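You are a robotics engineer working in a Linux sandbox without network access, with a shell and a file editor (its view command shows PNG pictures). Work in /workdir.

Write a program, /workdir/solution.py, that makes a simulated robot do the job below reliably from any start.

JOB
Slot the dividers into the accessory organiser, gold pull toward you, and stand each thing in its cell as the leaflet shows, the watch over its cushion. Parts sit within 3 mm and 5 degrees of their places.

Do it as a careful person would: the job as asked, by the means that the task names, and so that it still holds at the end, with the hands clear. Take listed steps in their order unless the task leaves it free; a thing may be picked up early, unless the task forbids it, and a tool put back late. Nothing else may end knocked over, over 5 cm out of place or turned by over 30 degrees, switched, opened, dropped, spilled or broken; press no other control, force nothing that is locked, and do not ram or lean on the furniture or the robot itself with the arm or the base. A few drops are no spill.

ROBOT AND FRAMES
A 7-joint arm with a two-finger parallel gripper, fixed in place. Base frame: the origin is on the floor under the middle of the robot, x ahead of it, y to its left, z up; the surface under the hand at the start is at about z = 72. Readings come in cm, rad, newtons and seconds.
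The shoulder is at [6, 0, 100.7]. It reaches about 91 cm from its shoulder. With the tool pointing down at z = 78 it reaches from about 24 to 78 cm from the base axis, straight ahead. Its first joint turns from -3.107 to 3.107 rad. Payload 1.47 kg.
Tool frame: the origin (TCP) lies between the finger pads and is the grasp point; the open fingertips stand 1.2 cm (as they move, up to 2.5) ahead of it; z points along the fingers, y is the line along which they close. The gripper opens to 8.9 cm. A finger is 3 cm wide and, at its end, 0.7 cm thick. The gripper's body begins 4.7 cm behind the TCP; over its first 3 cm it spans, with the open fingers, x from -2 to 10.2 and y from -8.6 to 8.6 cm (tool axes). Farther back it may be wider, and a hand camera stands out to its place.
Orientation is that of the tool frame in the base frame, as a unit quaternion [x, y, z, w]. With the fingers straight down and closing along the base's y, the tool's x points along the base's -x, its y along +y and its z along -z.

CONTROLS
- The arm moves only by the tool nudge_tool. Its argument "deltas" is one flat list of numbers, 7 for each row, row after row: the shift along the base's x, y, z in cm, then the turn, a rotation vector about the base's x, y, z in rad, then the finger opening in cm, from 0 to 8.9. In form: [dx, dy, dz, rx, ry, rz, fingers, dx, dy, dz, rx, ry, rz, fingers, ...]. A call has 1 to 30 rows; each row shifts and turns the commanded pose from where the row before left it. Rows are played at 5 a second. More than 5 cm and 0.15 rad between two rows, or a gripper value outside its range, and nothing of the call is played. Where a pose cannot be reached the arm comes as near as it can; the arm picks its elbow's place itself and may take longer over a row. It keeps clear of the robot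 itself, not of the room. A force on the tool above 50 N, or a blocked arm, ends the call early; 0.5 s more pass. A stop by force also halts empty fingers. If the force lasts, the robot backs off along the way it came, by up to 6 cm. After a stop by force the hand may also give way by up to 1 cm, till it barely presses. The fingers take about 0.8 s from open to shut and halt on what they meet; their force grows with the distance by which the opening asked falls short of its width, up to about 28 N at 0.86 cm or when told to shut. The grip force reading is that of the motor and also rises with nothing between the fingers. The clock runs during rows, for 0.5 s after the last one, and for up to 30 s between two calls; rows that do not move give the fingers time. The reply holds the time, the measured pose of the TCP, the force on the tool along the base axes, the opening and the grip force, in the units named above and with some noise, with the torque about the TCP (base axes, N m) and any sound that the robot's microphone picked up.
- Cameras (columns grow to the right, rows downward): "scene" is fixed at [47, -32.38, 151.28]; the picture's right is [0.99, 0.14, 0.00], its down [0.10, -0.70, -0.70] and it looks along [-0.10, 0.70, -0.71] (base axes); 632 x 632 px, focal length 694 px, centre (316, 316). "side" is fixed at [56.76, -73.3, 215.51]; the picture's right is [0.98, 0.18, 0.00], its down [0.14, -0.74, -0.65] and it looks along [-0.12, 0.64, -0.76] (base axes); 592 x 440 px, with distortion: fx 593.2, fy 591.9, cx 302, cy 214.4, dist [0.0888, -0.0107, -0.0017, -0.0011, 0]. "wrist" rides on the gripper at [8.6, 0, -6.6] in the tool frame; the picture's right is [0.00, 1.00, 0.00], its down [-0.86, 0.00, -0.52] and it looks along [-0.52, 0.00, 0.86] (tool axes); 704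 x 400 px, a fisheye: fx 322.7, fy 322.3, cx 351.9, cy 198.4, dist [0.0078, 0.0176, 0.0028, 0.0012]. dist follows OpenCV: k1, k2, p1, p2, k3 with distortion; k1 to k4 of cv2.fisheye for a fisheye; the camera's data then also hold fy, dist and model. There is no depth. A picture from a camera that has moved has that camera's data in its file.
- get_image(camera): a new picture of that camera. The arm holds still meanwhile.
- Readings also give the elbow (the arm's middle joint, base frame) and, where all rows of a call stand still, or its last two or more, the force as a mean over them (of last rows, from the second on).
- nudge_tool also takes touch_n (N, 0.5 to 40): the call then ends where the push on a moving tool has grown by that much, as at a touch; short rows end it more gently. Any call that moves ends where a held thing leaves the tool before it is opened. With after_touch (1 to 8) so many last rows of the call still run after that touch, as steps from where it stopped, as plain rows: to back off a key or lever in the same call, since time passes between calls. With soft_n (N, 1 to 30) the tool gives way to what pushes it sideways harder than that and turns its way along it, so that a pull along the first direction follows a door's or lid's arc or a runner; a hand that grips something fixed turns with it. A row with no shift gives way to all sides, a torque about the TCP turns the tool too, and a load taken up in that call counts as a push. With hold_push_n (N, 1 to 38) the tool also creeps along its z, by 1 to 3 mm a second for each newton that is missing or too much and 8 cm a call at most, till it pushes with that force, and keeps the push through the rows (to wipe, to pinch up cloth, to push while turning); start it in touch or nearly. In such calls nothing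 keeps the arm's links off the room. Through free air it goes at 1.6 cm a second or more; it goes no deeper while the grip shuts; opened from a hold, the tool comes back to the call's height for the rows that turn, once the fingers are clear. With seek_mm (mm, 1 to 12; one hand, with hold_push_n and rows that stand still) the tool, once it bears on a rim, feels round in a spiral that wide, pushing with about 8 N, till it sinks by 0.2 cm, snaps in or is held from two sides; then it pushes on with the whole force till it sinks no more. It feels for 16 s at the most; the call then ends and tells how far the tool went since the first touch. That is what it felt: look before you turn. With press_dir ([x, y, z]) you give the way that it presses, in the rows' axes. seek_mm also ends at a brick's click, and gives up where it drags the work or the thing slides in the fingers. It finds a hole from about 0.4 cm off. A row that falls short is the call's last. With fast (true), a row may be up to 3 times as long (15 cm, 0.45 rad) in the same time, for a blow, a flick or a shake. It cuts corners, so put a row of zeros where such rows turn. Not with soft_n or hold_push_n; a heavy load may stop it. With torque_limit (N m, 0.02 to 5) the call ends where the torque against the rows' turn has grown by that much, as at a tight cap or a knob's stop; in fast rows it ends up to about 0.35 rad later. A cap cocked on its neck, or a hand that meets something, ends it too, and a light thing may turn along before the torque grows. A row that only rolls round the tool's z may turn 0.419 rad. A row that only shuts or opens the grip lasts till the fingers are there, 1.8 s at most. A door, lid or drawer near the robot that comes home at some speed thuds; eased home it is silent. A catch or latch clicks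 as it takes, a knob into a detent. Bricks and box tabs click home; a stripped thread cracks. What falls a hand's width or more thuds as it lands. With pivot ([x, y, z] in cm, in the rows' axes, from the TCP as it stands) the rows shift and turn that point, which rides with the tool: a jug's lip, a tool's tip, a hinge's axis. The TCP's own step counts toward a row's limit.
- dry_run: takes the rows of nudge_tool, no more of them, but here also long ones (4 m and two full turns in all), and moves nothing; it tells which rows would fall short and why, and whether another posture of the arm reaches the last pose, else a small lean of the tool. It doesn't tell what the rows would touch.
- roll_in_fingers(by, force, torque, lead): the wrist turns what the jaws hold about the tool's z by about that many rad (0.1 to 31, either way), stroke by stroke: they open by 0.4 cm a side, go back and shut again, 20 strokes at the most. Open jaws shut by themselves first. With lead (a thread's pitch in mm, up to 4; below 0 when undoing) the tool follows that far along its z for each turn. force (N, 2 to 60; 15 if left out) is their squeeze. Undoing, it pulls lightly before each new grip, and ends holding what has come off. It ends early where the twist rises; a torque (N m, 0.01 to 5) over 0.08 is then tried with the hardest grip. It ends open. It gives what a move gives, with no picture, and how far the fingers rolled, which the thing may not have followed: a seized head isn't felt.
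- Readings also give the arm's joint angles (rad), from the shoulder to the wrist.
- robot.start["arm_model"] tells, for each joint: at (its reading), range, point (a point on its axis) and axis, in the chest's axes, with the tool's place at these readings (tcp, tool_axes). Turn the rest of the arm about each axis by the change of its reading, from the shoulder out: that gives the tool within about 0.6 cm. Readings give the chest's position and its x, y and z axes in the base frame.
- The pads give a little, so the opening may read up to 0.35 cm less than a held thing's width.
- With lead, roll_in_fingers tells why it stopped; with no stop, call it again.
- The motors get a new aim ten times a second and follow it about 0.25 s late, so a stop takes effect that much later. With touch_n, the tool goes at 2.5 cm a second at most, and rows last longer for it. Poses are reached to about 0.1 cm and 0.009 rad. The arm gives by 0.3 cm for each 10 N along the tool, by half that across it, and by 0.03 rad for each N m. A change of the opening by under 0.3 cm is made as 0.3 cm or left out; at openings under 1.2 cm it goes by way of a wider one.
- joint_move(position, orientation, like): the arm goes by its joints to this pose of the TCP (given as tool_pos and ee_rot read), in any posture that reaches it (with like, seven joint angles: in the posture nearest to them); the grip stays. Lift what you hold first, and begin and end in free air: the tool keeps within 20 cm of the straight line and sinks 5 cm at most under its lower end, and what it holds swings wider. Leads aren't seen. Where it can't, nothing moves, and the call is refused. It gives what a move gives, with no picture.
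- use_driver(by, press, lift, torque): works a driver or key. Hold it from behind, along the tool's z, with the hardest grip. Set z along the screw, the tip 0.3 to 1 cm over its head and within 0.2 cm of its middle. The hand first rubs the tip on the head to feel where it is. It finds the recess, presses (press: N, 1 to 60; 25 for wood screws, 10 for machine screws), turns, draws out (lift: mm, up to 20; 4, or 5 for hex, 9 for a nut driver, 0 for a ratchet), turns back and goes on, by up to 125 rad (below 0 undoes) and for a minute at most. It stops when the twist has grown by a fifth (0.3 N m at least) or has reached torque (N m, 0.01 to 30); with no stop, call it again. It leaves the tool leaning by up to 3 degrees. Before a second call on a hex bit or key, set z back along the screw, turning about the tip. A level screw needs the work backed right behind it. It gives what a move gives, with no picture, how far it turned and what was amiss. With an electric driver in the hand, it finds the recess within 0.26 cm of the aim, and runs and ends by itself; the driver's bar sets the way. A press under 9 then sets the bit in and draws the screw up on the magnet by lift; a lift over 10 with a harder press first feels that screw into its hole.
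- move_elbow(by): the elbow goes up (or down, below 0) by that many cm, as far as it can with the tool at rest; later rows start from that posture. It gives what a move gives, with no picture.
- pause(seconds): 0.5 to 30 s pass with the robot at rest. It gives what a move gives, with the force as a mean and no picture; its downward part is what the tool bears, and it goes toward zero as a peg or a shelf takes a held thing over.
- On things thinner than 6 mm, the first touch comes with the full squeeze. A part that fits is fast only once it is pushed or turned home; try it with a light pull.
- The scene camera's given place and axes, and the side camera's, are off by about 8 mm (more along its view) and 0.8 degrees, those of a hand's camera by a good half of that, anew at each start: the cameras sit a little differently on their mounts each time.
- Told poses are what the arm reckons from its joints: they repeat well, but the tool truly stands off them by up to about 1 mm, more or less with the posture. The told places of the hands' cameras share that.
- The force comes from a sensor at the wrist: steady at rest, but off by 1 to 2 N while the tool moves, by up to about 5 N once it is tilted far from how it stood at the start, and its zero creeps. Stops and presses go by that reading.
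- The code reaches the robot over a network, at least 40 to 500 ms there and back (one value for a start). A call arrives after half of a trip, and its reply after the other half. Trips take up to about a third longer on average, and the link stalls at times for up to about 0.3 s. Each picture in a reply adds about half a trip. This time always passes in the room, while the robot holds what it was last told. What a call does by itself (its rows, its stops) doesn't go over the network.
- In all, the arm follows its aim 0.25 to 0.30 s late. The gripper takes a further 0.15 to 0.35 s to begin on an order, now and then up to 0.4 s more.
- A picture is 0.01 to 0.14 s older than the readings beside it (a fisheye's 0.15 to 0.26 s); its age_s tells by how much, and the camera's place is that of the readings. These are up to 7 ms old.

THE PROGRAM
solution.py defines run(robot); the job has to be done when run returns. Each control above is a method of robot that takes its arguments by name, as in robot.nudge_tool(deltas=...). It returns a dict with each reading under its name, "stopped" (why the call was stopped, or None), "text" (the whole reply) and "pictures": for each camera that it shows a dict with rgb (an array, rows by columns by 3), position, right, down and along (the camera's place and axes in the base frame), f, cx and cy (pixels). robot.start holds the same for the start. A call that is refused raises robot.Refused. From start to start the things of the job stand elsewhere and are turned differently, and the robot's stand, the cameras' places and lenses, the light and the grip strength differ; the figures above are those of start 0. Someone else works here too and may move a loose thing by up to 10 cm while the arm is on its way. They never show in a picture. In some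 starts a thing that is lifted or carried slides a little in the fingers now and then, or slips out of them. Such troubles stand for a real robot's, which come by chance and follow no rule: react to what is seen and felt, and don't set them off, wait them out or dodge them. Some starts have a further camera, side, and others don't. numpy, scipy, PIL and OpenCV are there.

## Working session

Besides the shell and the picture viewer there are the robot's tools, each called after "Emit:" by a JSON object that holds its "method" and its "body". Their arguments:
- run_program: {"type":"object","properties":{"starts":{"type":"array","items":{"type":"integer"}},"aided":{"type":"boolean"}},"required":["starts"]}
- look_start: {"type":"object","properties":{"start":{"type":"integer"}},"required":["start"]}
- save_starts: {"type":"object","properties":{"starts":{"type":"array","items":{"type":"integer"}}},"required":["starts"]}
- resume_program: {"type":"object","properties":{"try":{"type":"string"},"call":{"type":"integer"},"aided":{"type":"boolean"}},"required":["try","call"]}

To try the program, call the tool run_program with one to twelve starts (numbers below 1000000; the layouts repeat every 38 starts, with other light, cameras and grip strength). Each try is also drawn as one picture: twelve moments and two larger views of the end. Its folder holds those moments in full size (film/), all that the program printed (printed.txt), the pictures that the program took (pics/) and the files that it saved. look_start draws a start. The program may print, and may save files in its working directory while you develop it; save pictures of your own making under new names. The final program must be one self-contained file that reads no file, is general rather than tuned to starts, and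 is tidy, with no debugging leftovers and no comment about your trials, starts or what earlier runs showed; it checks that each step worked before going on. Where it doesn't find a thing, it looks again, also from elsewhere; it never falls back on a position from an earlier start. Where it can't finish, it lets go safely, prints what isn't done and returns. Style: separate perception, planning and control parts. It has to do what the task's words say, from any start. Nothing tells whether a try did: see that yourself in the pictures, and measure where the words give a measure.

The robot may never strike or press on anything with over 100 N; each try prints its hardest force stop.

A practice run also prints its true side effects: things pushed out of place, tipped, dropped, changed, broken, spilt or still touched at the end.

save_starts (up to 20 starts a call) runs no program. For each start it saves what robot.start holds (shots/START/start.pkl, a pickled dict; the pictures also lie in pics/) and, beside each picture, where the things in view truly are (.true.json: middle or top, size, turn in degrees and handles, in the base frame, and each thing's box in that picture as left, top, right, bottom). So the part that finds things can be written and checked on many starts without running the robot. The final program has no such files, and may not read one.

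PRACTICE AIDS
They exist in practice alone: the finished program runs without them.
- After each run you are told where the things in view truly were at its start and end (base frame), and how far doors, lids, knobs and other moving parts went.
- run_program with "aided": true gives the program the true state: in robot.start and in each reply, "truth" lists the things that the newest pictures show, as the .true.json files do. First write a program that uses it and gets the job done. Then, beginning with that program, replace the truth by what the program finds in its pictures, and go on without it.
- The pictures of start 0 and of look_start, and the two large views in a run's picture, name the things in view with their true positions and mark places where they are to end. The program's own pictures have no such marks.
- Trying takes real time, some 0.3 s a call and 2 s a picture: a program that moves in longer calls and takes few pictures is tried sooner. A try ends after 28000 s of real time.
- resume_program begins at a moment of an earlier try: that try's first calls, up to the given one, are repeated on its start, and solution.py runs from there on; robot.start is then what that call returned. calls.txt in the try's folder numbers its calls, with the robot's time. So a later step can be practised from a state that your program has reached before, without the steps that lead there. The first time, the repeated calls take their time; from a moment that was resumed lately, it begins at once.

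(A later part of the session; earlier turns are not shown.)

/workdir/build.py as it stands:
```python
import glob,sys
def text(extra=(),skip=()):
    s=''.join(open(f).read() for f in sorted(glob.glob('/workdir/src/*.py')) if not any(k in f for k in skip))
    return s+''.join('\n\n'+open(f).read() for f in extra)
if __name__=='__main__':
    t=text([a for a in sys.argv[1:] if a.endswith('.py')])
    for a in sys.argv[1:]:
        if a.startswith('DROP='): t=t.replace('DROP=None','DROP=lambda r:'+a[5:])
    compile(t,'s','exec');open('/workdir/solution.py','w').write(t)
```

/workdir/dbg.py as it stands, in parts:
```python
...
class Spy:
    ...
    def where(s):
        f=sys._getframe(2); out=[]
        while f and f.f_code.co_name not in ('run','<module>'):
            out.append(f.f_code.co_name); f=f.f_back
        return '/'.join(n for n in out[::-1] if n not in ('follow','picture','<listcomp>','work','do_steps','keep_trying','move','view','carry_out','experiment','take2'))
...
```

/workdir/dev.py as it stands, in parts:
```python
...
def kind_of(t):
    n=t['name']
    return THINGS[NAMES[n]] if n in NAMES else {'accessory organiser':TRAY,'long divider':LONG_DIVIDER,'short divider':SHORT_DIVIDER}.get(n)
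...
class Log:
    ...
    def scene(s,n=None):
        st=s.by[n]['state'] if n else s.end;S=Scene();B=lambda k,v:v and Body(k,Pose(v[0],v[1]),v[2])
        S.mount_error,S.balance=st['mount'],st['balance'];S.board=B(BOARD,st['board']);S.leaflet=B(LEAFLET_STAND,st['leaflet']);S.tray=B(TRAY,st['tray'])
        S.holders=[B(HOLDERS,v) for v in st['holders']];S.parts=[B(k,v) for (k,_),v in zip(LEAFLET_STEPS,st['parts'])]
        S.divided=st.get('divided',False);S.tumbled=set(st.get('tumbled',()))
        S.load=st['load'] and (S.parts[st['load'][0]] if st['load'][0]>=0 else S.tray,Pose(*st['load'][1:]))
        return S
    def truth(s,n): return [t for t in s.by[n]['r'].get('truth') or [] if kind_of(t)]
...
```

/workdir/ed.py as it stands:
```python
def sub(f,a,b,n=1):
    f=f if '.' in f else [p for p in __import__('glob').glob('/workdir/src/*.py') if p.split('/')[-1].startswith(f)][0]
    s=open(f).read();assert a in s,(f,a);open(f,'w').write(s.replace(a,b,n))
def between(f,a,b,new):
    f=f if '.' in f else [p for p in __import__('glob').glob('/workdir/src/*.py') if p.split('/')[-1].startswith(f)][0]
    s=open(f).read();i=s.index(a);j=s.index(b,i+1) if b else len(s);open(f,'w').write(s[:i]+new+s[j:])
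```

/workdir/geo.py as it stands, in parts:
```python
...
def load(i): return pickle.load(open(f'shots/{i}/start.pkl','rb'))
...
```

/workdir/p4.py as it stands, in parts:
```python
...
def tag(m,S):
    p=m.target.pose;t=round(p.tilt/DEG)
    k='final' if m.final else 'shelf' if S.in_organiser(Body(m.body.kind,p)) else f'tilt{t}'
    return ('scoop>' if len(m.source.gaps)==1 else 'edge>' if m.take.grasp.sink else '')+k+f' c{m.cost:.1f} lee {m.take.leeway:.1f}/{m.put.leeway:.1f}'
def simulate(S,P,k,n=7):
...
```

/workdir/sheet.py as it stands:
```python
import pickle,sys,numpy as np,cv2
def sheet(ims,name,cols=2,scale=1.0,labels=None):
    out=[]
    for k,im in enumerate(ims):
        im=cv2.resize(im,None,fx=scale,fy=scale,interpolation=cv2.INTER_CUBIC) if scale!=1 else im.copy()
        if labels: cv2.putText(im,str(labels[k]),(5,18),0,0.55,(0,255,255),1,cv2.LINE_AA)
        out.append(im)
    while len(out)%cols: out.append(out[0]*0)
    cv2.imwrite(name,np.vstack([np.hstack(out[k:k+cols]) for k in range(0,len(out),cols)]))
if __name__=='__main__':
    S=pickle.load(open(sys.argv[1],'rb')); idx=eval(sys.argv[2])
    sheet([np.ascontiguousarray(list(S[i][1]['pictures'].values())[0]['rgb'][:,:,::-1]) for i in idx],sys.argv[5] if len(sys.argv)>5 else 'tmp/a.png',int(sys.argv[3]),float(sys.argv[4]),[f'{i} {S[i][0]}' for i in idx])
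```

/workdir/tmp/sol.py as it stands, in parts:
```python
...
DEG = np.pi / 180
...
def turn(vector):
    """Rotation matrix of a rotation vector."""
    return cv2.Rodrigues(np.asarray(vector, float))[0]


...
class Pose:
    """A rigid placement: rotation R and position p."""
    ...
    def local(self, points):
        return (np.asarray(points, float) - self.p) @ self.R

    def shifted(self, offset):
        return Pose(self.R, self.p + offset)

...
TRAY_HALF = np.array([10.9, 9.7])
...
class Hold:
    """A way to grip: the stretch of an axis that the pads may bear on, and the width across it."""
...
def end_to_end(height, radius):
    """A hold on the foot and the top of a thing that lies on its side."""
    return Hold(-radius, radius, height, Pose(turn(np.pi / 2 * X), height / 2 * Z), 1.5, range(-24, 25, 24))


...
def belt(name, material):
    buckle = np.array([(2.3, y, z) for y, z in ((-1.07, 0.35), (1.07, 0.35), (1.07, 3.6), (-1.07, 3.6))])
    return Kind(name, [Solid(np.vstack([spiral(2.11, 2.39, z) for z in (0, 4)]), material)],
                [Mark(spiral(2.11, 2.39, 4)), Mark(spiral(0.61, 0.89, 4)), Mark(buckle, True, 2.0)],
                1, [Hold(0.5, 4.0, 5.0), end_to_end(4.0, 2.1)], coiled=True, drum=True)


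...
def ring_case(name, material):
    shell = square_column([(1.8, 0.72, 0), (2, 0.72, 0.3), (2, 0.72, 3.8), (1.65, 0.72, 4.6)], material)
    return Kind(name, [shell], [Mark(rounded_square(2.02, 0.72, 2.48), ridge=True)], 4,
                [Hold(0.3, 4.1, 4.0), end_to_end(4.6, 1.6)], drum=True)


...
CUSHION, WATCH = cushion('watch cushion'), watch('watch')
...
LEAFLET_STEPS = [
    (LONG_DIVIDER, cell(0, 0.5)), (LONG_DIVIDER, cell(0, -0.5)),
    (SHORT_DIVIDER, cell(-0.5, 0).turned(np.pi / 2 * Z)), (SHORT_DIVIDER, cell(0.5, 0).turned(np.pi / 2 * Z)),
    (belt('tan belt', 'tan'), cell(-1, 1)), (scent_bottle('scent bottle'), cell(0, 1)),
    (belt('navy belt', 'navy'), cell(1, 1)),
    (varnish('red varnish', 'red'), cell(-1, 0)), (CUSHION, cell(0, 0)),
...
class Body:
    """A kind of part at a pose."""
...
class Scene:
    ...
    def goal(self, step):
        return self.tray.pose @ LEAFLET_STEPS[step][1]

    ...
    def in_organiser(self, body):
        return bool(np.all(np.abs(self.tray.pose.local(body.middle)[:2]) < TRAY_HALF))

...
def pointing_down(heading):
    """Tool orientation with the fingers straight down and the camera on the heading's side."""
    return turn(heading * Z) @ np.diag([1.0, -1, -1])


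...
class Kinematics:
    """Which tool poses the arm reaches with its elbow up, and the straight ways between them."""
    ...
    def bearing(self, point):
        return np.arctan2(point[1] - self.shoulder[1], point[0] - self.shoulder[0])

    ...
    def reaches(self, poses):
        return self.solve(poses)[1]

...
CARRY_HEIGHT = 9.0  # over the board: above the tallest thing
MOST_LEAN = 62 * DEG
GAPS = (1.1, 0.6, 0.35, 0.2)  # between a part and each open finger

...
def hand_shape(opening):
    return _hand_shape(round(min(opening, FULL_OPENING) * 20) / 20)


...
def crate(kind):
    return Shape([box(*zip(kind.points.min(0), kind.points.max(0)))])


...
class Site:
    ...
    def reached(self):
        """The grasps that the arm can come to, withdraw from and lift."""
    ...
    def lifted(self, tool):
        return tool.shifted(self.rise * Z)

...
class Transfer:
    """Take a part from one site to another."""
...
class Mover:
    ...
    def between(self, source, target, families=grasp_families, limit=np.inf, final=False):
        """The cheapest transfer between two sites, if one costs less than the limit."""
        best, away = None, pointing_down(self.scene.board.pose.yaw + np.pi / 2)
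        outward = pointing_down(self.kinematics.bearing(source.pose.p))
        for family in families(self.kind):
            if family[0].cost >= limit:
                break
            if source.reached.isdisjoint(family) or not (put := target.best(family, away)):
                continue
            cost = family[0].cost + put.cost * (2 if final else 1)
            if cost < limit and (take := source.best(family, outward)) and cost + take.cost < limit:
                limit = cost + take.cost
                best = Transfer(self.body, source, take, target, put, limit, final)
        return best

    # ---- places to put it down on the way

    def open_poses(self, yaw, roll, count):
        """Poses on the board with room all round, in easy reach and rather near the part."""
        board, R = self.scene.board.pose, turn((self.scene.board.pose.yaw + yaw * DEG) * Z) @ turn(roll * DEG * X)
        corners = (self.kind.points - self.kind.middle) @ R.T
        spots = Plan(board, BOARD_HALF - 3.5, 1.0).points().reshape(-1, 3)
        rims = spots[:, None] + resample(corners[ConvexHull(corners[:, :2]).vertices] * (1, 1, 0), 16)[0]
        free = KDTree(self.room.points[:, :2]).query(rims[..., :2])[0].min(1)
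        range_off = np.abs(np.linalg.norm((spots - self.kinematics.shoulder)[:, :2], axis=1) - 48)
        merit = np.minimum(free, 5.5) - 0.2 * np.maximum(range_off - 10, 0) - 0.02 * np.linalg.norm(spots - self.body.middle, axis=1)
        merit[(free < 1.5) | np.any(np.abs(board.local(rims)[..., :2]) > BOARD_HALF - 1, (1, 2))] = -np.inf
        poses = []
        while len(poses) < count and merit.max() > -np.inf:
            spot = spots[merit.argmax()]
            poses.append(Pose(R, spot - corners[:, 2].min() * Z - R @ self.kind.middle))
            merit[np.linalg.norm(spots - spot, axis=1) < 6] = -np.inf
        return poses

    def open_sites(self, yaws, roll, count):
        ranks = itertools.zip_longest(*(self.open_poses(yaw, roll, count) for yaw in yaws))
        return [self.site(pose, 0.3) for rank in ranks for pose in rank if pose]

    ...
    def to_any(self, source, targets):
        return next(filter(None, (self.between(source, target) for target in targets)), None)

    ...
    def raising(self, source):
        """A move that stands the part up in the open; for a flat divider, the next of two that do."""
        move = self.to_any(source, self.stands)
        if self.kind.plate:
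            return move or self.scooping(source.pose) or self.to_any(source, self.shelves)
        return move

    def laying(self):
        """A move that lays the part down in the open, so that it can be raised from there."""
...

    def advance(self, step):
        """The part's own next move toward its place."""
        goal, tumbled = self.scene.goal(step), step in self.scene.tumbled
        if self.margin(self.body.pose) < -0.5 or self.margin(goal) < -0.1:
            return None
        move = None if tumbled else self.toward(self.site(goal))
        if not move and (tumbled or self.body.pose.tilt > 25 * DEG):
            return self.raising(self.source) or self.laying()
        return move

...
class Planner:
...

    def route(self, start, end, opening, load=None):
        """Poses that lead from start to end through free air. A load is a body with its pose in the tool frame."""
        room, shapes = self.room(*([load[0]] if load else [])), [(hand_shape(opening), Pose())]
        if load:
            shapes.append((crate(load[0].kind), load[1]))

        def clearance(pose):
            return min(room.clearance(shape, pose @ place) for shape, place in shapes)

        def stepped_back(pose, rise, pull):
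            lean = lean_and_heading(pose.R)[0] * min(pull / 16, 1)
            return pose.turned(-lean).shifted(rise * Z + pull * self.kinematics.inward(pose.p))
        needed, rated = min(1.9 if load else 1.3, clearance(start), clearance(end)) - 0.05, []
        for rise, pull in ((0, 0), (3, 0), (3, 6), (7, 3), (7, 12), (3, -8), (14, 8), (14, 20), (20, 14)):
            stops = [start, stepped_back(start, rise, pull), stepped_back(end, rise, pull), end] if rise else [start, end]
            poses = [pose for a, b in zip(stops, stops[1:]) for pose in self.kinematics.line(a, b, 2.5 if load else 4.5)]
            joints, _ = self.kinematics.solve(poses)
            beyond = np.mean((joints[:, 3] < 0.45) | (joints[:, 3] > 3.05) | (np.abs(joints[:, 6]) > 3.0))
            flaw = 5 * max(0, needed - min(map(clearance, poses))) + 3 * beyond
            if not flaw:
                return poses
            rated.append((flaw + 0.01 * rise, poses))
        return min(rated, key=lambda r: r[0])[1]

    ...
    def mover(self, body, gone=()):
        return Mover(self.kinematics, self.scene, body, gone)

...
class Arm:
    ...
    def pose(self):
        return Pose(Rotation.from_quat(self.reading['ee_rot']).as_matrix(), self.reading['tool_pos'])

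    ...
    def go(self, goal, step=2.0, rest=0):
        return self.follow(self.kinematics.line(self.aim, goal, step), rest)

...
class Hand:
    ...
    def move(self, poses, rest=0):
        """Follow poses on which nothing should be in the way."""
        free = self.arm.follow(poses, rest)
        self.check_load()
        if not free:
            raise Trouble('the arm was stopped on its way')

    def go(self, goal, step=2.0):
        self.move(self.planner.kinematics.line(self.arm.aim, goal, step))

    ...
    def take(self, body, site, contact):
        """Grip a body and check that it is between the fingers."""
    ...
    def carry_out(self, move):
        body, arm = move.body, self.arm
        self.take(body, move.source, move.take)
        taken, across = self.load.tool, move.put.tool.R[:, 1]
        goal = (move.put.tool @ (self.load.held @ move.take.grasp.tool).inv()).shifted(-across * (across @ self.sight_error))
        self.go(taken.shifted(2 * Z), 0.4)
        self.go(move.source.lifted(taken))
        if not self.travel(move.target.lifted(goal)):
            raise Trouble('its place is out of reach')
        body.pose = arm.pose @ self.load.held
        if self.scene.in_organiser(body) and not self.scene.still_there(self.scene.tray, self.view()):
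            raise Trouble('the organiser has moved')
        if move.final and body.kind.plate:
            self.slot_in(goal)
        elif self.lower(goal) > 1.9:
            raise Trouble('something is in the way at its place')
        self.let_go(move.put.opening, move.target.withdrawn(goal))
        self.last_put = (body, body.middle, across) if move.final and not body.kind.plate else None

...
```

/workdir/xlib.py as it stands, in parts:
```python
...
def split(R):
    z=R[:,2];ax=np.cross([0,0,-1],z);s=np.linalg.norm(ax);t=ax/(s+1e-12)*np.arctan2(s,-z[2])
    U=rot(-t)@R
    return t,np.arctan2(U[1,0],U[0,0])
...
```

View /workdir/runs/023_start112/film.png

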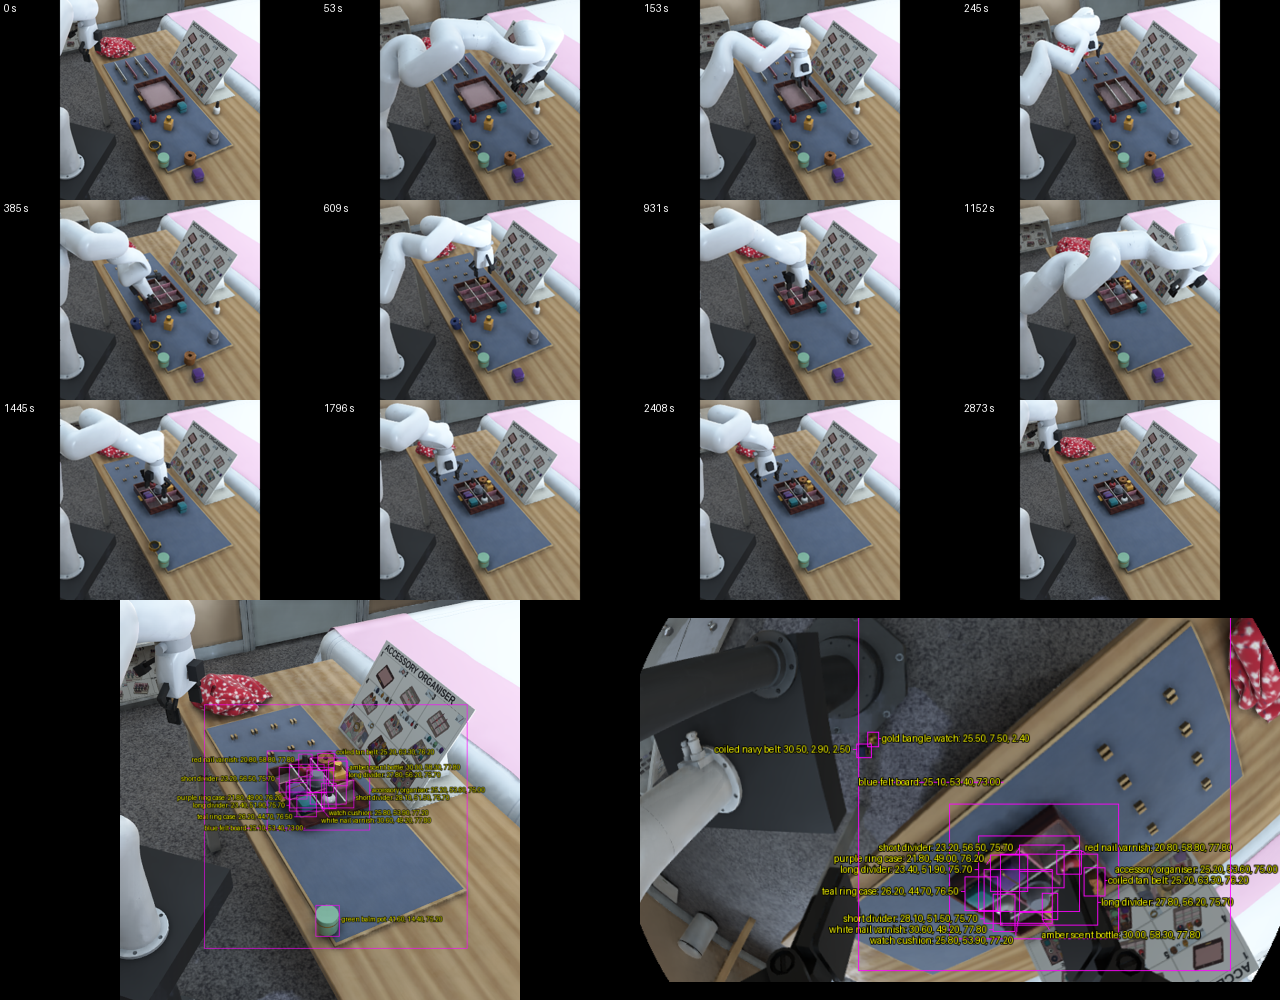

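```bash
cd /workdir && python3 build.py && (cat > tmp/q3.py <<'EOF'
import sys; sys.path.insert(0,'/workdir')
from dev import *
import re
for run in ('022_start109','022_start110','022_start111','023_start112','023_start113','023_start114'):
    L=Log(run);txt=open(f'runs/{run}/log.txt').read().split('\n');n=0;name=None
    for l in txt:
        if l[:1].isdigit(): n=int(l.split()[0])
        if m:=re.match(r'    # (?:transfer|touch_up) (.*) final',l): name=m[1]
        if 'TROUBLE' in l and 'slipped' in l and 'divider' not in name:
            e=next((e for e in L.pics if e['n']>n and any(kind_of(t).name==name for t in L.truth(e['n']))),None)
            t=[t for t in L.truth(e['n']) if kind_of(t).name==name][0];S=L.scene(e['n']);B=S.board.pose
            print(run[4:],n,name,'tool',B.local(L.by[n]['r']['tool_pos']).round(0),'->',B.local(t['centre']).round(0),t['tilt'],'TRAY '+str(S.tray.pose.local(t['centre']).round(1)) if np.all(np.abs(S.tray.pose.local(t['centre'])[:2])<TRAY_HALF) else '')
EOF
python3 tmp/q3.py)
```

```text
start109 325 watch cushion tool [ 6. -3. 15.] -> [20. -7.  3.] 107 
start109 474 purple ring case tool [20.  5. 18.] -> [24.  8.  2.] 0 
start109 529 purple ring case tool [24.  8. 15.] -> [23. 13.  2.] 90 
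start109 757 watch tool [ 9.  4. 15.] -> [14.  7.  1.] 0 
start110 341 navy belt tool [14. -9. 14.] -> [18. -9.  2.] 0 
start110 543 white varnish tool [46. -5. 12.] -> [48.  3.  1.] 94 
start110 663 purple ring case tool [-3. -3. 18.] -> [4. 0. 7.] 3 TRAY [ 3.6 -0.6  6.6]
start111 337 red varnish tool [ 6. -4. 16.] -> [15. -6.  4.] 0 
start111 554 teal ring case tool [11. -5. 15.] -> [17.  0.  2.] 90 
start111 700 watch tool [ 19. -13.   5.] -> [ 18. -13.   1.] 0 
start111 755 watch tool [-0.  1. 15.] -> [ 4. -2.  6.] 160 TRAY [ 4.1 -2.9  6. ]
start112 214 tan belt tool [ 5.  4. 17.] -> [11.  2.  6.] 0 TRAY [10.7  1.1  6.3]
start112 337 navy belt tool [ 12. -12.  18.] -> [ 40. -32. -70.] 90 
start112 418 red varnish tool [ 2. -3. 16.] -> [ 4. -6.  5.] 49 TRAY [ 4.3 -6.6  4.9]
start112 546 white varnish tool [ 7.  1. 16.] -> [6. 6. 4.] 67 TRAY [5.7 4.6 4.2]
start112 649 purple ring case tool [-5. -5. 15.] -> [ 1. -5.  3.] 90 TRAY [ 0.8 -6.3  3.3]
start112 785 watch tool [ 20. -10.  15.] -> [ 33. -32. -70.] 90 
start113 238 tan belt tool [ 9.  3. 14.] -> [15.  4.  2.] 0 
start113 310 tan belt tool [-7.  7. 14.] -> [-7.  8.  3.] 0 TRAY [-6.5  6.5  3.3]
start113 433 navy belt tool [12.  0. 14.] -> [16. -6.  2.] 0 
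start113 511 red varnish tool [-6. -3. 18.] -> [-2. -7.  5.] 51 TRAY [-1.9 -8.4  4.7]
start113 616 white varnish tool [26. -3. 16.] -> [29.  3.  2.] 94 
start113 804 purple ring case tool [-5. -4. 18.] -> [5. 3. 6.] 115 TRAY [5.5 1.9 6.3]
start113 1017 balm pot tool [ 9. -6. 15.] -> [15. -1.  2.] 89 
start113 1170 watch tool [ 29. -15.  12.] -> [ 28. -15.   1.] 0 
start113 1231 watch tool [15. -8. 15.] -> [ 17. -10.   1.] 0 
start114 293 scent bottle tool [-2.  7. 15.] -> [-3.  7.  5.] 67 TRAY [-0.7  5.9  4.5]
start114 427 red varnish tool [-0. -3. 16.] -> [ 3. -3.  5.] 65 TRAY [ 5.2 -4.6  4.4]
start114 530 watch cushion tool [21. -6. 15.] -> [32.  7.  3.] 90 
start114 651 purple ring case tool [-9. -5. 18.] -> [-2. -4.  4.] 90 TRAY [ 0.2 -5.6  3.4]
start114 779 balm pot tool [  6. -10.  15.] -> [ 17. -15.   3.] 89 
start114 925 teal ring case tool [19.  8. 13.] -> [18. 11.  2.] 90 
start114 1050 watch tool [ 25. -11.  15.] -> [ 27. -10.   1.] 0 
```

Emit:
{"method": "run_program", "body": {"starts": [115,116]}}

```text
start 115: the program ran to its end; ended at 1441 s after 671 calls; force stops 0; side effects: none; picture: runs/024_start115/film.png
truly, at the start (base frame, cm): accessory organiser middle [20.7, 37.3, 74.9], turned 134.0 degrees; long divider middle [1.7, 55.5, 74.4], turned -45.0 degrees; short divider middle [6.3, 60.1, 74.4], turned -45.0 degrees; long divider middle [10.9, 64.7, 74.4], turned -45.0 degrees; short divider middle [15.5, 69.3, 74.4], turned -45.0 degrees; coiled tan belt middle [59.5, 20.2, 74.9], turned -119.0 degrees; amber scent bottle middle [57.6, -0.6, 75.6], turned -61.0 degrees; coiled navy belt middle [31.5, 19.6, 74.9], turned -156.0 degrees; red nail varnish middle [43.4, 35.7, 76.5], turned -101.0 degrees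; watch cushion middle [51.1, 3.6, 75.9], turned -73.0 degrees; white nail varnish middle [48.2, 16.8, 76.5], turned -166.0 degrees; purple ring case middle [41.2, 13.4, 75.2], turned 161.0 degrees; green balm pot middle [49.0, 30.5, 75.2], turned 134.0 degrees; teal ring case middle [64.6, 33.7, 74.7], turned 57.0 degrees; gold bangle watch middle [51.1, 38.2, 73.8], turned 25.0 degrees
truly, at the end (base frame, cm): accessory organiser middle [27.4, 44.2, 75.0], turned -45.0 degrees; long divider middle [25.6, 42.5, 75.7], turned 135.0 degrees; short divider middle [25.3, 47.1, 75.7], turned -135.0 degrees; long divider middle [30.0, 46.8, 75.7], turned -45.0 degrees; short divider middle [30.3, 42.2, 75.7], turned -135.0 degrees; coiled tan belt middle [27.2, 54.0, 76.2], turned -44.0 degrees; amber scent bottle middle [32.3, 49.0, 77.8], turned -45.0 degrees; coiled navy belt middle [37.1, 44.2, 76.2], turned -45.0 degrees; red nail varnish middle [22.8, 49.7, 77.8], turned -100.0 degrees; watch cushion middle [27.8, 44.7, 77.2], turned -29.0 degrees; white nail varnish middle [32.7, 39.8, 77.8], turned -136.0 degrees; purple ring case middle [18.5, 45.1, 76.5], turned 135.0 degrees; green balm pot middle [23.6, 40.3, 76.5], turned 149.0 degrees; teal ring case middle [28.5, 35.3, 76.5], turned 135.0 degrees; gold bangle watch middle [27.6, 44.5, 78.3], turned -45.0 degrees
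long divider: it slipped out of the fingers
Everything is in its place.

start 116: the program ran to its end; ended at 1442 s after 720 calls; force stops 0; side effects: none; picture: runs/024_start116/film.png
truly, at the start (base frame, cm): accessory organiser middle [28.9, 43.0, 75.0], turned -45.0 degrees; long divider middle [1.7, 55.5, 74.4], turned -45.0 degrees; short divider middle [6.3, 60.1, 74.4], turned -45.0 degrees; long divider middle [10.9, 64.7, 74.4], turned -45.0 degrees; short divider middle [15.5, 69.3, 74.4], turned -45.0 degrees; coiled tan belt middle [47.9, 17.5, 74.9], turned 150.0 degrees; amber scent bottle middle [59.3, 30.5, 76.5], turned -55.0 degrees; coiled navy belt middle [51.8, 34.9, 74.9], turned 113.0 degrees; red nail varnish middle [32.6, 12.4, 75.6], turned -133.0 degrees; watch cushion middle [39.2, 31.4, 75.9], turned -36.0 degrees; white nail varnish middle [65.5, 25.5, 76.5], turned -90.0 degrees; purple ring case middle [64.1, 16.7, 75.2], turned 162.0 degrees; green balm pot middle [56.6, 19.6, 75.2], turned 71.0 degrees; teal ring case middle [66.6, 40.1, 74.3], turned -83.0 degrees; gold bangle watch middle [44.5, 3.4, 73.8], turned 94.0 degrees; blue felt board middle [28.6, 42.8, 73.0], turned -45.0 degrees
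truly, at the end (base frame, cm): accessory organiser middle [28.8, 43.0, 75.0], turned -45.0 degrees; long divider middle [27.0, 41.2, 75.7], turned -45.0 degrees; short divider middle [31.7, 41.0, 75.7], turned -135.0 degrees; long divider middle [31.4, 45.6, 75.7], turned 135.0 degrees; short divider middle [26.7, 45.9, 75.7], turned -135.0 degrees; coiled tan belt middle [28.8, 52.6, 76.2], turned -44.0 degrees; amber scent bottle middle [33.7, 47.7, 77.8], turned -135.0 degrees; coiled navy belt middle [38.5, 42.8, 76.2], turned -43.0 degrees; red nail varnish middle [24.4, 48.3, 77.8], turned -149.0 degrees; watch cushion middle [29.2, 43.5, 77.2], turned 39.0 degrees; white nail varnish middle [34.3, 38.6, 77.8], turned -75.0 degrees; purple ring case middle [19.9, 44.0, 76.5], turned -135.0 degrees; green balm pot middle [24.9, 39.1, 76.5], turned 149.0 degrees; teal ring case middle [29.9, 34.1, 76.5], turned 135.0 degrees; gold bangle watch middle [29.1, 43.1, 78.3], turned -45.0 degrees; blue felt board middle [28.6, 42.8, 73.0], turned -45.0 degrees
long divider: it slipped out of the fingers
short divider: it slipped out of the fingers
tan belt: it slipped out of the fingers
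navy belt: it slipped out of the fingers
Everything is in its place.
```

```bash
cd /workdir; ls runs/024_start116 runs/024_start116/film; ls runs/024_start116/pics | tail -5; cat score.py; tail -3 runs/024_start116/calls.txt; cat runs/024_start116/printed.txt; du -sh runs; df -h /workdir | tail -1
```

```text
runs/024_start116:
calls.txt
film
film.png
pics
printed.txt
solution.py

runs/024_start116/film:
00_0s.png
01_43s.png
02_106s.png
03_151s.png
04_220s.png
05_353s.png
06_487s.png
07_743s.png
08_870s.png
09_1019s.png
10_1267s.png
11_1442s.png
775_wrist.png
777_wrist.json
777_wrist.png
779_wrist.json
779_wrist.png
"""true end state from the last aided pictures"""
from dev import *
for run in sys.argv[1:]:
    L=Log(run);T={}
    for e in L.pics[-3:]:
        for t in L.truth(e['n']): T[(t['name'],tuple(t['centre']))]=t
    T=list(T.values());tr=[t for t in T if kind_of(t) is TRAY]
    if not tr: print(run,'no tray');continue
    tray=true_body(tr[0]);out=[];worst=[0,0]
    for k,(kind,place) in enumerate(LEAFLET_STEPS):
        g=tray.pose@place;c=[t for t in T if kind_of(t) is kind]
        if not c: out.append(f'{kind.name} unseen');continue
        t=min(c,key=lambda t:np.linalg.norm(true_body(t).middle-g.apply(kind.middle)));b=true_body(t);off=g.local(b.middle)-kind.middle
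        a=abs(wrap(b.pose.yaw-g.yaw,2*np.pi/(kind.symmetry or 1e9)))/DEG;d=np.linalg.norm(off[:2]);worst=[max(worst[0],d),max(worst[1],a,t['tilt'])]
        if d>0.22 or abs(off[2])>0.15 or a>3 or t['tilt']>3: out.append(f'{kind.name} {off} yaw {a:.0f} tilt {t["tilt"]}')
    print(run,'tray yaw off',round(wrap(tray.pose.yaw-L.scene().board.pose.yaw)/DEG,1),'worst',np.round(worst,2),'; '.join(out))
718 1435.8 s nudge_tool
719 1436.1 s get_image
720 1442.2 s nudge_tool
long divider: it slipped out of the fingers
short divider: it slipped out of the fingers
tan belt: it slipped out of the fingers
navy belt: it slipped out of the fingers
Everything is in its place.
3.2G	runs
/dev/vda        252G  4.9G   77G   7% /
```

```bash
cd /workdir; cat > p5.py <<'EOF'
"""p5.py RUN [steps]: plans for things that lie in a cell"""
from p4 import *
L=Log(sys.argv[1]);K=Kinematics(L.start);steps=eval(sys.argv[2]) if len(sys.argv)>2 else range(4,14)
rng=np.random.default_rng(1)
def scene_for(k):
    S=L.scene();S.tumbled=set()
    S0=L.scene(L.where('place/measure')[0])
    for j in range(4,14): S.parts[j]=Body(LEAFLET_STEPS[j][0],S.goal(j)) if j<k else S0.parts[j]
    return S
for k in steps:
    kind=LEAFLET_STEPS[k][0]
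    if kind.height>7 or kind is WATCH: continue
    cells=[j for j in (k,k+1,12) if j<13];cells=list(dict.fromkeys(cells))[:2]
    for j in cells:
        for name,R in (('x',turn(np.pi/2*Y)),('y',turn(np.pi/2*X)),('-y',turn(-np.pi/2*X)),('flip',turn(np.pi*X))):
            S=scene_for(k);P=Planner(K,S);c=LEAFLET_STEPS[j][1].p
            pts=(kind.points-kind.middle)@R.T;room=np.maximum(np.array([3.3,2.9])-np.abs(pts[:,:2]).max(0),0)
            off=np.r_[room*rng.uniform(-1,1,2),-pts[:,2].min()]
            S.parts[k]=Body(kind,S.tray.pose@Pose(R,c+off-R@kind.middle))
            if kind.drum: S.tumbled.add(k)
            t0=time.time();m=P.mover(S.parts[k]).advance(k)
            print(kind.name,'cell',j,name,off[:2].round(1),(f'w{m.take.grasp.width} '+tag(m,S)) if m else 'NONE',f'{time.time()-t0:.0f}s',flush=True)
EOF
(timeout 550 python3 p5.py 023_start114 "[4,8,10]" > tmp/o1.txt 2>&1 &  timeout 550 python3 p5.py 023_start114 "[11,12]" > tmp/o2.txt 2>&1; wait); cat tmp/o1.txt tmp/o2.txt
```

```text
tan belt cell 4 x [0.  0.5] w4.0 tilt90 c3.7 lee 0.2/1.1 89s
tan belt cell 4 y [-0.7  0.8] w4.0 tilt90 c3.9 lee 0.7/1.1 59s
tan belt cell 4 -y [-0.4 -0.1] w4.0 tilt90 c4.0 lee 0.1/1.1 40s
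tan belt cell 4 flip [ 0.6 -0.1] NONE 66s
tan belt cell 5 x [ 0.1 -0.5] w4.0 tilt90 c3.8 lee 0.2/1.1 94s
tan belt cell 5 y [0.5 0.1] w4.0 tilt90 c4.0 lee 0.6/1.1 29s
tan belt cell 5 -y [-0.3  0.5] w4.0 tilt90 c4.0 lee 0.5/1.1 32s
tan belt cell 5 flip [-0.4 -0.1] NONE 70s
watch cushion cell 8 x [-0.2 -0.1] w6.0 tilt90 c3.0 lee 0.5/1.1 23s
balm pot cell 11 x [0.  0.5] w4.6 tilt90 c2.7 lee 0.6/1.1 45s
balm pot cell 11 y [-0.7  0.5] NONE 68s
balm pot cell 11 -y [-0.4 -0.1] w4.6 tilt90 c3.1 lee 0.2/1.1 34s
balm pot cell 11 flip [ 0.6 -0.1] w4.7 tilt90 c6.1 lee 0.4/1.0 16s
balm pot cell 12 x [ 0.1 -0.5] w4.6 tilt90 c3.1 lee 0.5/1.1 38s
balm pot cell 12 y [0.5 0. ] w4.6 tilt90 c2.7 lee 0.4/1.1 27s
balm pot cell 12 -y [-0.3  0.3] w4.6 tilt90 c2.8 lee 0.5/1.1 33s
balm pot cell 12 flip [-0.4 -0.1] w4.7 tilt90 c6.1 lee 0.4/1.0 23s
teal ring case cell 12 x [-0.7 -0.2] NONE 31s
teal ring case cell 12 y [-0.8 -0.3] NONE 16s
teal ring case cell 12 -y [ 0.7 -0.3] NONE 18s
teal ring case cell 12 flip [-0.   0.9] w4.0 tilt90 c6.9 lee 0.3/1.1 4s
```

```bash
cd /workdir && cat > tmp/ed1.py <<'EOF'
import sys; sys.path.insert(0,'/workdir')
from ed import sub, between
sub('b_', 'end_to_end(4.6, 1.6)], drum=True)', 'end_to_end(4.6, 2.0)], drum=True)')
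between('h_', '''        best, away = None, pointing_down(''', '''    # ---- places to put it down''', '''        best, away = None, pointing_down(self.scene.board.pose.yaw + np.pi / 2)
        outward = pointing_down(self.kinematics.bearing(source.pose.p))
        tighter = target if final else source
        for family in families(self.kind):
            if family[0].cost >= limit:
                break
            if not any(map(tighter.contact, family)) or source.reached.isdisjoint(family) or not (put := target.best(family, away)):
                continue
            cost = family[0].cost + put.cost * (2 if final else 1)
            if cost < limit and (take := source.best(family, outward)) and cost + take.cost < limit:
                limit = cost + take.cost
                best = Transfer(self.body, source, take, target, put, limit, final)
        return best

''')
sub('h_', '''        merit[(free < 1.5)''', '''        merit -= 0.2 * np.maximum(FRONT_STRIP - board.local(spots)[:, 1], 0)
        merit[(free < 1.5)''')
sub('h_', '''MOST_LEAN = 62 * DEG
''', '''FRONT_STRIP = -5.0  # nearer to the robot than this y on the board, what is dropped may roll off the table
MOST_LEAN = 62 * DEG
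''')
sub('h_', '''    def advance(self, step):''', '''    def fetching_out(self):
        """A move that takes a part which stands on its head in a cell into the open, just as it is."""
        if self.body.pose.tilt < 150 * DEG or not self.scene.in_organiser(self.body):
            return None
        return self.to_any(self.source, self.open_sites((0, 90), 180, 2))

    def advance(self, step):''')
sub('h_', 'return self.raising(self.source) or self.laying()', 'return self.raising(self.source) or self.fetching_out() or self.laying()')
between('i_', '''    def route(self, start, end, opening, load=None):''', '''        def stepped_back''', '''    def gauge(self, opening, load):
        """A function that gives the free room at a tool pose. A load is a body with its pose in the tool frame."""
        room, shapes = self.room(*([load[0]] if load else [])), [(hand_shape(opening), Pose())]
        if load:
            shapes.append((crate(load[0].kind), load[1]))
        return lambda pose: min(room.clearance(shape, pose @ place) for shape, place in shapes)

    def way_up(self, start, end, opening, load):
        """Poses that raise a load; from near the table's edge it is first brought inward, if there is room."""
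        board, clearance, line = self.scene.board.pose, self.gauge(opening, load), self.kinematics.line
        for inward, aside in itertools.product(np.arange(FRONT_STRIP - board.local(start.p)[1], 2, -3), (0, 4, -4, 8, -8)):
            shift = board.R @ (aside, inward, 0)
            poses = line(start, start.shifted(shift), 1.5) + line(start.shifted(shift), end.shifted(shift), 2.0)
            if all(clearance(pose) > 0.8 for pose in poses) and self.kinematics.reaches(poses).all():
                return poses
        return line(start, end, 2.0)

    def route(self, start, end, opening, load=None):
        """Poses that lead from start to end through free air."""
        clearance = self.gauge(opening, load)

''')
sub('k_', '''        self.go(taken.shifted(2 * Z), 0.4)
        self.go(move.source.lifted(taken))
''', '''        self.go(taken.shifted(2.4 * Z), 0.4)
        self.move(self.planner.way_up(arm.aim, move.source.lifted(taken), arm.opening, (body, self.load.held)))
''')
EOF
python3 tmp/ed1.py; (timeout 500 python3 p5.py 023_start114 "[4,8]" > tmp/o1.txt 2>&1 &  timeout 500 python3 p5.py 023_start114 "[12,10]" > tmp/o2.txt 2>&1; wait); cat tmp/o1.txt tmp/o2.txt
```

```text
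tan belt cell 4 x [0.  0.5] w4.0 tilt90 c3.7 lee 0.2/1.1 37s
tan belt cell 4 y [-0.7  0.8] w4.0 tilt90 c3.9 lee 0.7/1.1 31s
tan belt cell 4 -y [-0.4 -0.1] w4.0 tilt90 c4.0 lee 0.1/1.1 26s
tan belt cell 4 flip [ 0.6 -0.1] NONE 3s
tan belt cell 5 x [ 0.1 -0.5] w4.0 tilt90 c3.8 lee 0.2/1.1 26s
tan belt cell 5 y [0.5 0.1] w4.0 tilt90 c4.0 lee 0.6/1.1 26s
tan belt cell 5 -y [-0.3  0.5] w4.0 tilt90 c4.0 lee 0.5/1.1 25s
tan belt cell 5 flip [-0.4 -0.1] w5.0 tilt180 c6.3 lee 0.1/1.1 26s
watch cushion cell 8 x [-0.2 -0.1] w6.0 tilt90 c3.0 lee 0.5/1.1 15s
watch cushion cell 8 y [-0.5 -0. ] NONE 10s
watch cushion cell 8 -y [ 0.4 -0. ] NONE 10s
watch cushion cell 8 flip [-0.   0.4] w5.05 tilt180 c2.1 lee 0.9/1.1 13s
watch cushion cell 9 x [0.3 0.2] NONE 10s
watch cushion cell 9 y [ 0.1 -0. ] NONE 10s
watch cushion cell 9 -y [-0.5  0. ] NONE 8s
watch cushion cell 9 flip [ 0.  -0.3] w5.05 tilt180 c2.1 lee 0.9/1.1 11s
teal ring case cell 12 x [0.  0.8] NONE 2s
teal ring case cell 12 y [-0.9  0.5] w4.6 tilt90 c3.5 lee 0.3/1.1 5s
teal ring case cell 12 -y [-0.5 -0.1] w4.6 tilt90 c3.2 lee 0.4/1.1 5s
teal ring case cell 12 flip [ 0.9 -0.2] w4.0 tilt180 c3.2 lee 0.4/1.1 4s
purple ring case cell 10 x [ 0.1 -0.9] w4.6 tilt90 c2.9 lee 0.6/1.1 5s
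purple ring case cell 10 y [0.7 0. ] w4.6 tilt90 c3.2 lee 0.4/1.1 5s
purple ring case cell 10 -y [-0.4  0.3] w4.6 tilt90 c3.4 lee 0.3/1.1 5s
purple ring case cell 10 flip [-0.5 -0.1] w4.0 tilt180 c3.2 lee 0.4/1.1 6s
purple ring case cell 11 x [-0.7 -0.2] w4.6 tilt90 c2.9 lee 0.6/1.1 8s
purple ring case cell 11 y [-0.8 -0.3] w4.6 tilt90 c3.5 lee 0.3/1.1 6s
purple ring case cell 11 -y [ 0.7 -0.3] w4.6 tilt90 c3.5 lee 0.3/1.1 5s
purple ring case cell 11 flip [-0.   0.9] w4.0 tilt180 c3.0 lee 0.2/1.1 4s
```

```bash
cd /workdir && python3 - <<'EOF'
from ed import sub
sub('b_','[Hold(0.5, 4.0, 5.0), end_to_end(4.0, 2.1)]','[Hold(0.0, 4.0, 5.0), end_to_end(4.0, 2.1)]')
sub('p5.py',"if m else 'NONE',f'{time.time()-t0:.0f}s',flush=True)","if m else 'NONE '+simulate(S,P,k,3),f'{time.time()-t0:.0f}s',flush=True)")
sub('p5.py',"            S=scene_for(k);P=","            if len(sys.argv)>3 and name not in sys.argv[3].split(): rng.uniform(-1,1,2);continue\n            S=scene_for(k);P=")
EOF
(timeout 400 python3 p5.py 023_start114 "[4,12]" "flip x" > tmp/o1.txt 2>&1 &  timeout 400 python3 p5.py 023_start114 "[8]" "x y" > tmp/o2.txt 2>&1; wait); cat tmp/o1.txt tmp/o2.txt
```

```text
tan belt cell 4 x [0.  0.5] w4.0 tilt90 c3.7 lee 0.2/1.1 61s
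tan belt cell 4 flip [ 0.6 -0.1] w5.0 tilt180 c4.1 lee 0.2/1.1 49s
tan belt cell 5 x [ 0.1 -0.5] w4.0 tilt90 c3.8 lee 0.2/1.1 50s
tan belt cell 5 flip [-0.4 -0.1] w5.0 tilt180 c4.4 lee 0.1/1.1 58s
teal ring case cell 12 x [-0.7 -0.2] NONE NONE(14s) 19s
teal ring case cell 12 flip [-0.   0.9] w4.0 tilt180 c3.0 lee 0.2/1.1 5s
watch cushion cell 8 x [0.  0.3] w6.0 tilt90 c2.9 lee 0.6/1.1 38s
watch cushion cell 8 y [-0.5  0. ] NONE CLEAR scent bottle tilt0 c0.7 lee 0.3/1.1 (50s) | tilt90 c2.6 lee 0.8/1.1 (27s) | tilt0 c4.2 lee 0.5/1.1 (22s) 121s
watch cushion cell 9 x [ 0.  -0.3] NONE NONE(87s) 115s
watch cushion cell 9 y [0.4 0. ] NONE CLEAR navy belt tilt0 c1.8 lee 0.4/1.1 (43s) | tilt90 c2.6 lee 0.8/1.1 (12s) | tilt0 c4.0 lee 0.7/1.1 (10s) 75s
```

```bash
cd /workdir; ls; wc -l src/*.py solution.py; cat build.py
```

```text
belts.py
build.py
cal.py
col.py
col2.py
col3.py
dbg.py
dev.py
e1.py
e2.py
e3.py
e4.py
ed.py
geo.py
inhand.py
lg.sh
mont.py
p1.py
p2.py
p3.py
p4.py
p5.py
pics
resume.py
runs
score.py
sheet.py
shots
slides.py
slog.py
solution.py
src
start0
t1.py
t10.py
t11.py
t12.py
t13.py
t14.py
t15.py
t16.py
t17.py
t2.py
t3.py
t4.py
t5.py
t6.py
t7.py
t8.py
t9.py
tmp
tr.py
tr2.py
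v1.py
v2.py
v3.py
v4.py
v5.py
v6.py
x1.py
x2.py
x3.py
x4.py
x5.py
xlib.py
   171 src/a_geometry.py
   191 src/b_kit.py
   181 src/c_view.py
   196 src/d_fit.py
   320 src/e_find.py
   170 src/f_scene.py
    80 src/g_reach.py
   370 src/h_grasp.py
   169 src/i_plan.py
    86 src/j_arm.py
   366 src/k_job.py
  2279 solution.py
  4579 total
import glob,sys
def text(extra=(),skip=()):
    s=''.join(open(f).read() for f in sorted(glob.glob('/workdir/src/*.py')) if not any(k in f for k in skip))
    return s+''.join('\n\n'+open(f).read() for f in extra)
if __name__=='__main__':
    t=text([a for a in sys.argv[1:] if a.endswith('.py')])
    for a in sys.argv[1:]:
        if a.startswith('DROP='): t=t.replace('DROP=None','DROP=lambda r:'+a[5:])
    compile(t,'s','exec');open('/workdir/solution.py','w').write(t)
```

```bash
cd /workdir; python3 build.py; diff runs/024_start116/solution.py solution.py; awk 'length>120' solution.py | wc -l; python3 -m pyflakes solution.py 2>&1 | head
```

```text
250c250
<                 1, [Hold(0.5, 4.0, 5.0), end_to_end(4.0, 2.1)], coiled=True, drum=True)
---
>                 1, [Hold(0.0, 4.0, 5.0), end_to_end(4.0, 2.1)], coiled=True, drum=True)
274c274
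<                 [Hold(0.3, 4.1, 4.0), end_to_end(4.6, 1.6)], drum=True)
---
>                 [Hold(0.3, 4.1, 4.0), end_to_end(4.6, 2.0)], drum=True)
1313a1314
> FRONT_STRIP = -5.0  # nearer to the robot than this y on the board, what is dropped may roll off the table
1550a1552
>         tighter = target if final else source
1554c1556
<             if source.reached.isdisjoint(family) or not (put := target.best(family, away)):
---
>             if not any(map(tighter.contact, family)) or source.reached.isdisjoint(family) or not (put := target.best(family, away)):
1572a1575
>         merit -= 0.2 * np.maximum(FRONT_STRIP - board.local(spots)[:, 1], 0)
1653a1657,1662
>     def fetching_out(self):
>         """A move that takes a part which stands on its head in a cell into the open, just as it is."""
>         if self.body.pose.tilt < 150 * DEG or not self.scene.in_organiser(self.body):
>             return None
>         return self.to_any(self.source, self.open_sites((0, 90), 180, 2))
> 
1661c1670
<             return self.raising(self.source) or self.laying()
---
>             return self.raising(self.source) or self.fetching_out() or self.laying()
1740,1741c1749,1750
<     def route(self, start, end, opening, load=None):
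<         """Poses that lead from start to end through free air. A load is a body with its pose in the tool frame."""
---
>     def gauge(self, opening, load):
>         """A function that gives the free room at a tool pose. A load is a body with its pose in the tool frame."""
1744a1754
>         return lambda pose: min(room.clearance(shape, pose @ place) for shape, place in shapes)
1746,1747c1756,1768
<         def clearance(pose):
<             return min(room.clearance(shape, pose @ place) for shape, place in shapes)
---
>     def way_up(self, start, end, opening, load):
>         """Poses that raise a load; from near the table's edge it is first brought inward, if there is room."""
>         board, clearance, line = self.scene.board.pose, self.gauge(opening, load), self.kinematics.line
>         for inward, aside in itertools.product(np.arange(FRONT_STRIP - board.local(start.p)[1], 2, -3), (0, 4, -4, 8, -8)):
>             shift = board.R @ (aside, inward, 0)
>             poses = line(start, start.shifted(shift), 1.5) + line(start.shifted(shift), end.shifted(shift), 2.0)
>             if all(clearance(pose) > 0.8 for pose in poses) and self.kinematics.reaches(poses).all():
>                 return poses
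>         return line(start, end, 2.0)
> 
>     def route(self, start, end, opening, load=None):
>         """Poses that lead from start to end through free air."""
>         clearance = self.gauge(opening, load)
2136,2137c2157,2158
<         self.go(taken.shifted(2 * Z), 0.4)
<         self.go(move.source.lifted(taken))
---
>         self.go(taken.shifted(2.4 * Z), 0.4)
>         self.move(self.planner.way_up(arm.aim, move.source.lifted(taken), arm.opening, (body, self.load.held)))
47
python3.13: No module named pyflakes
```

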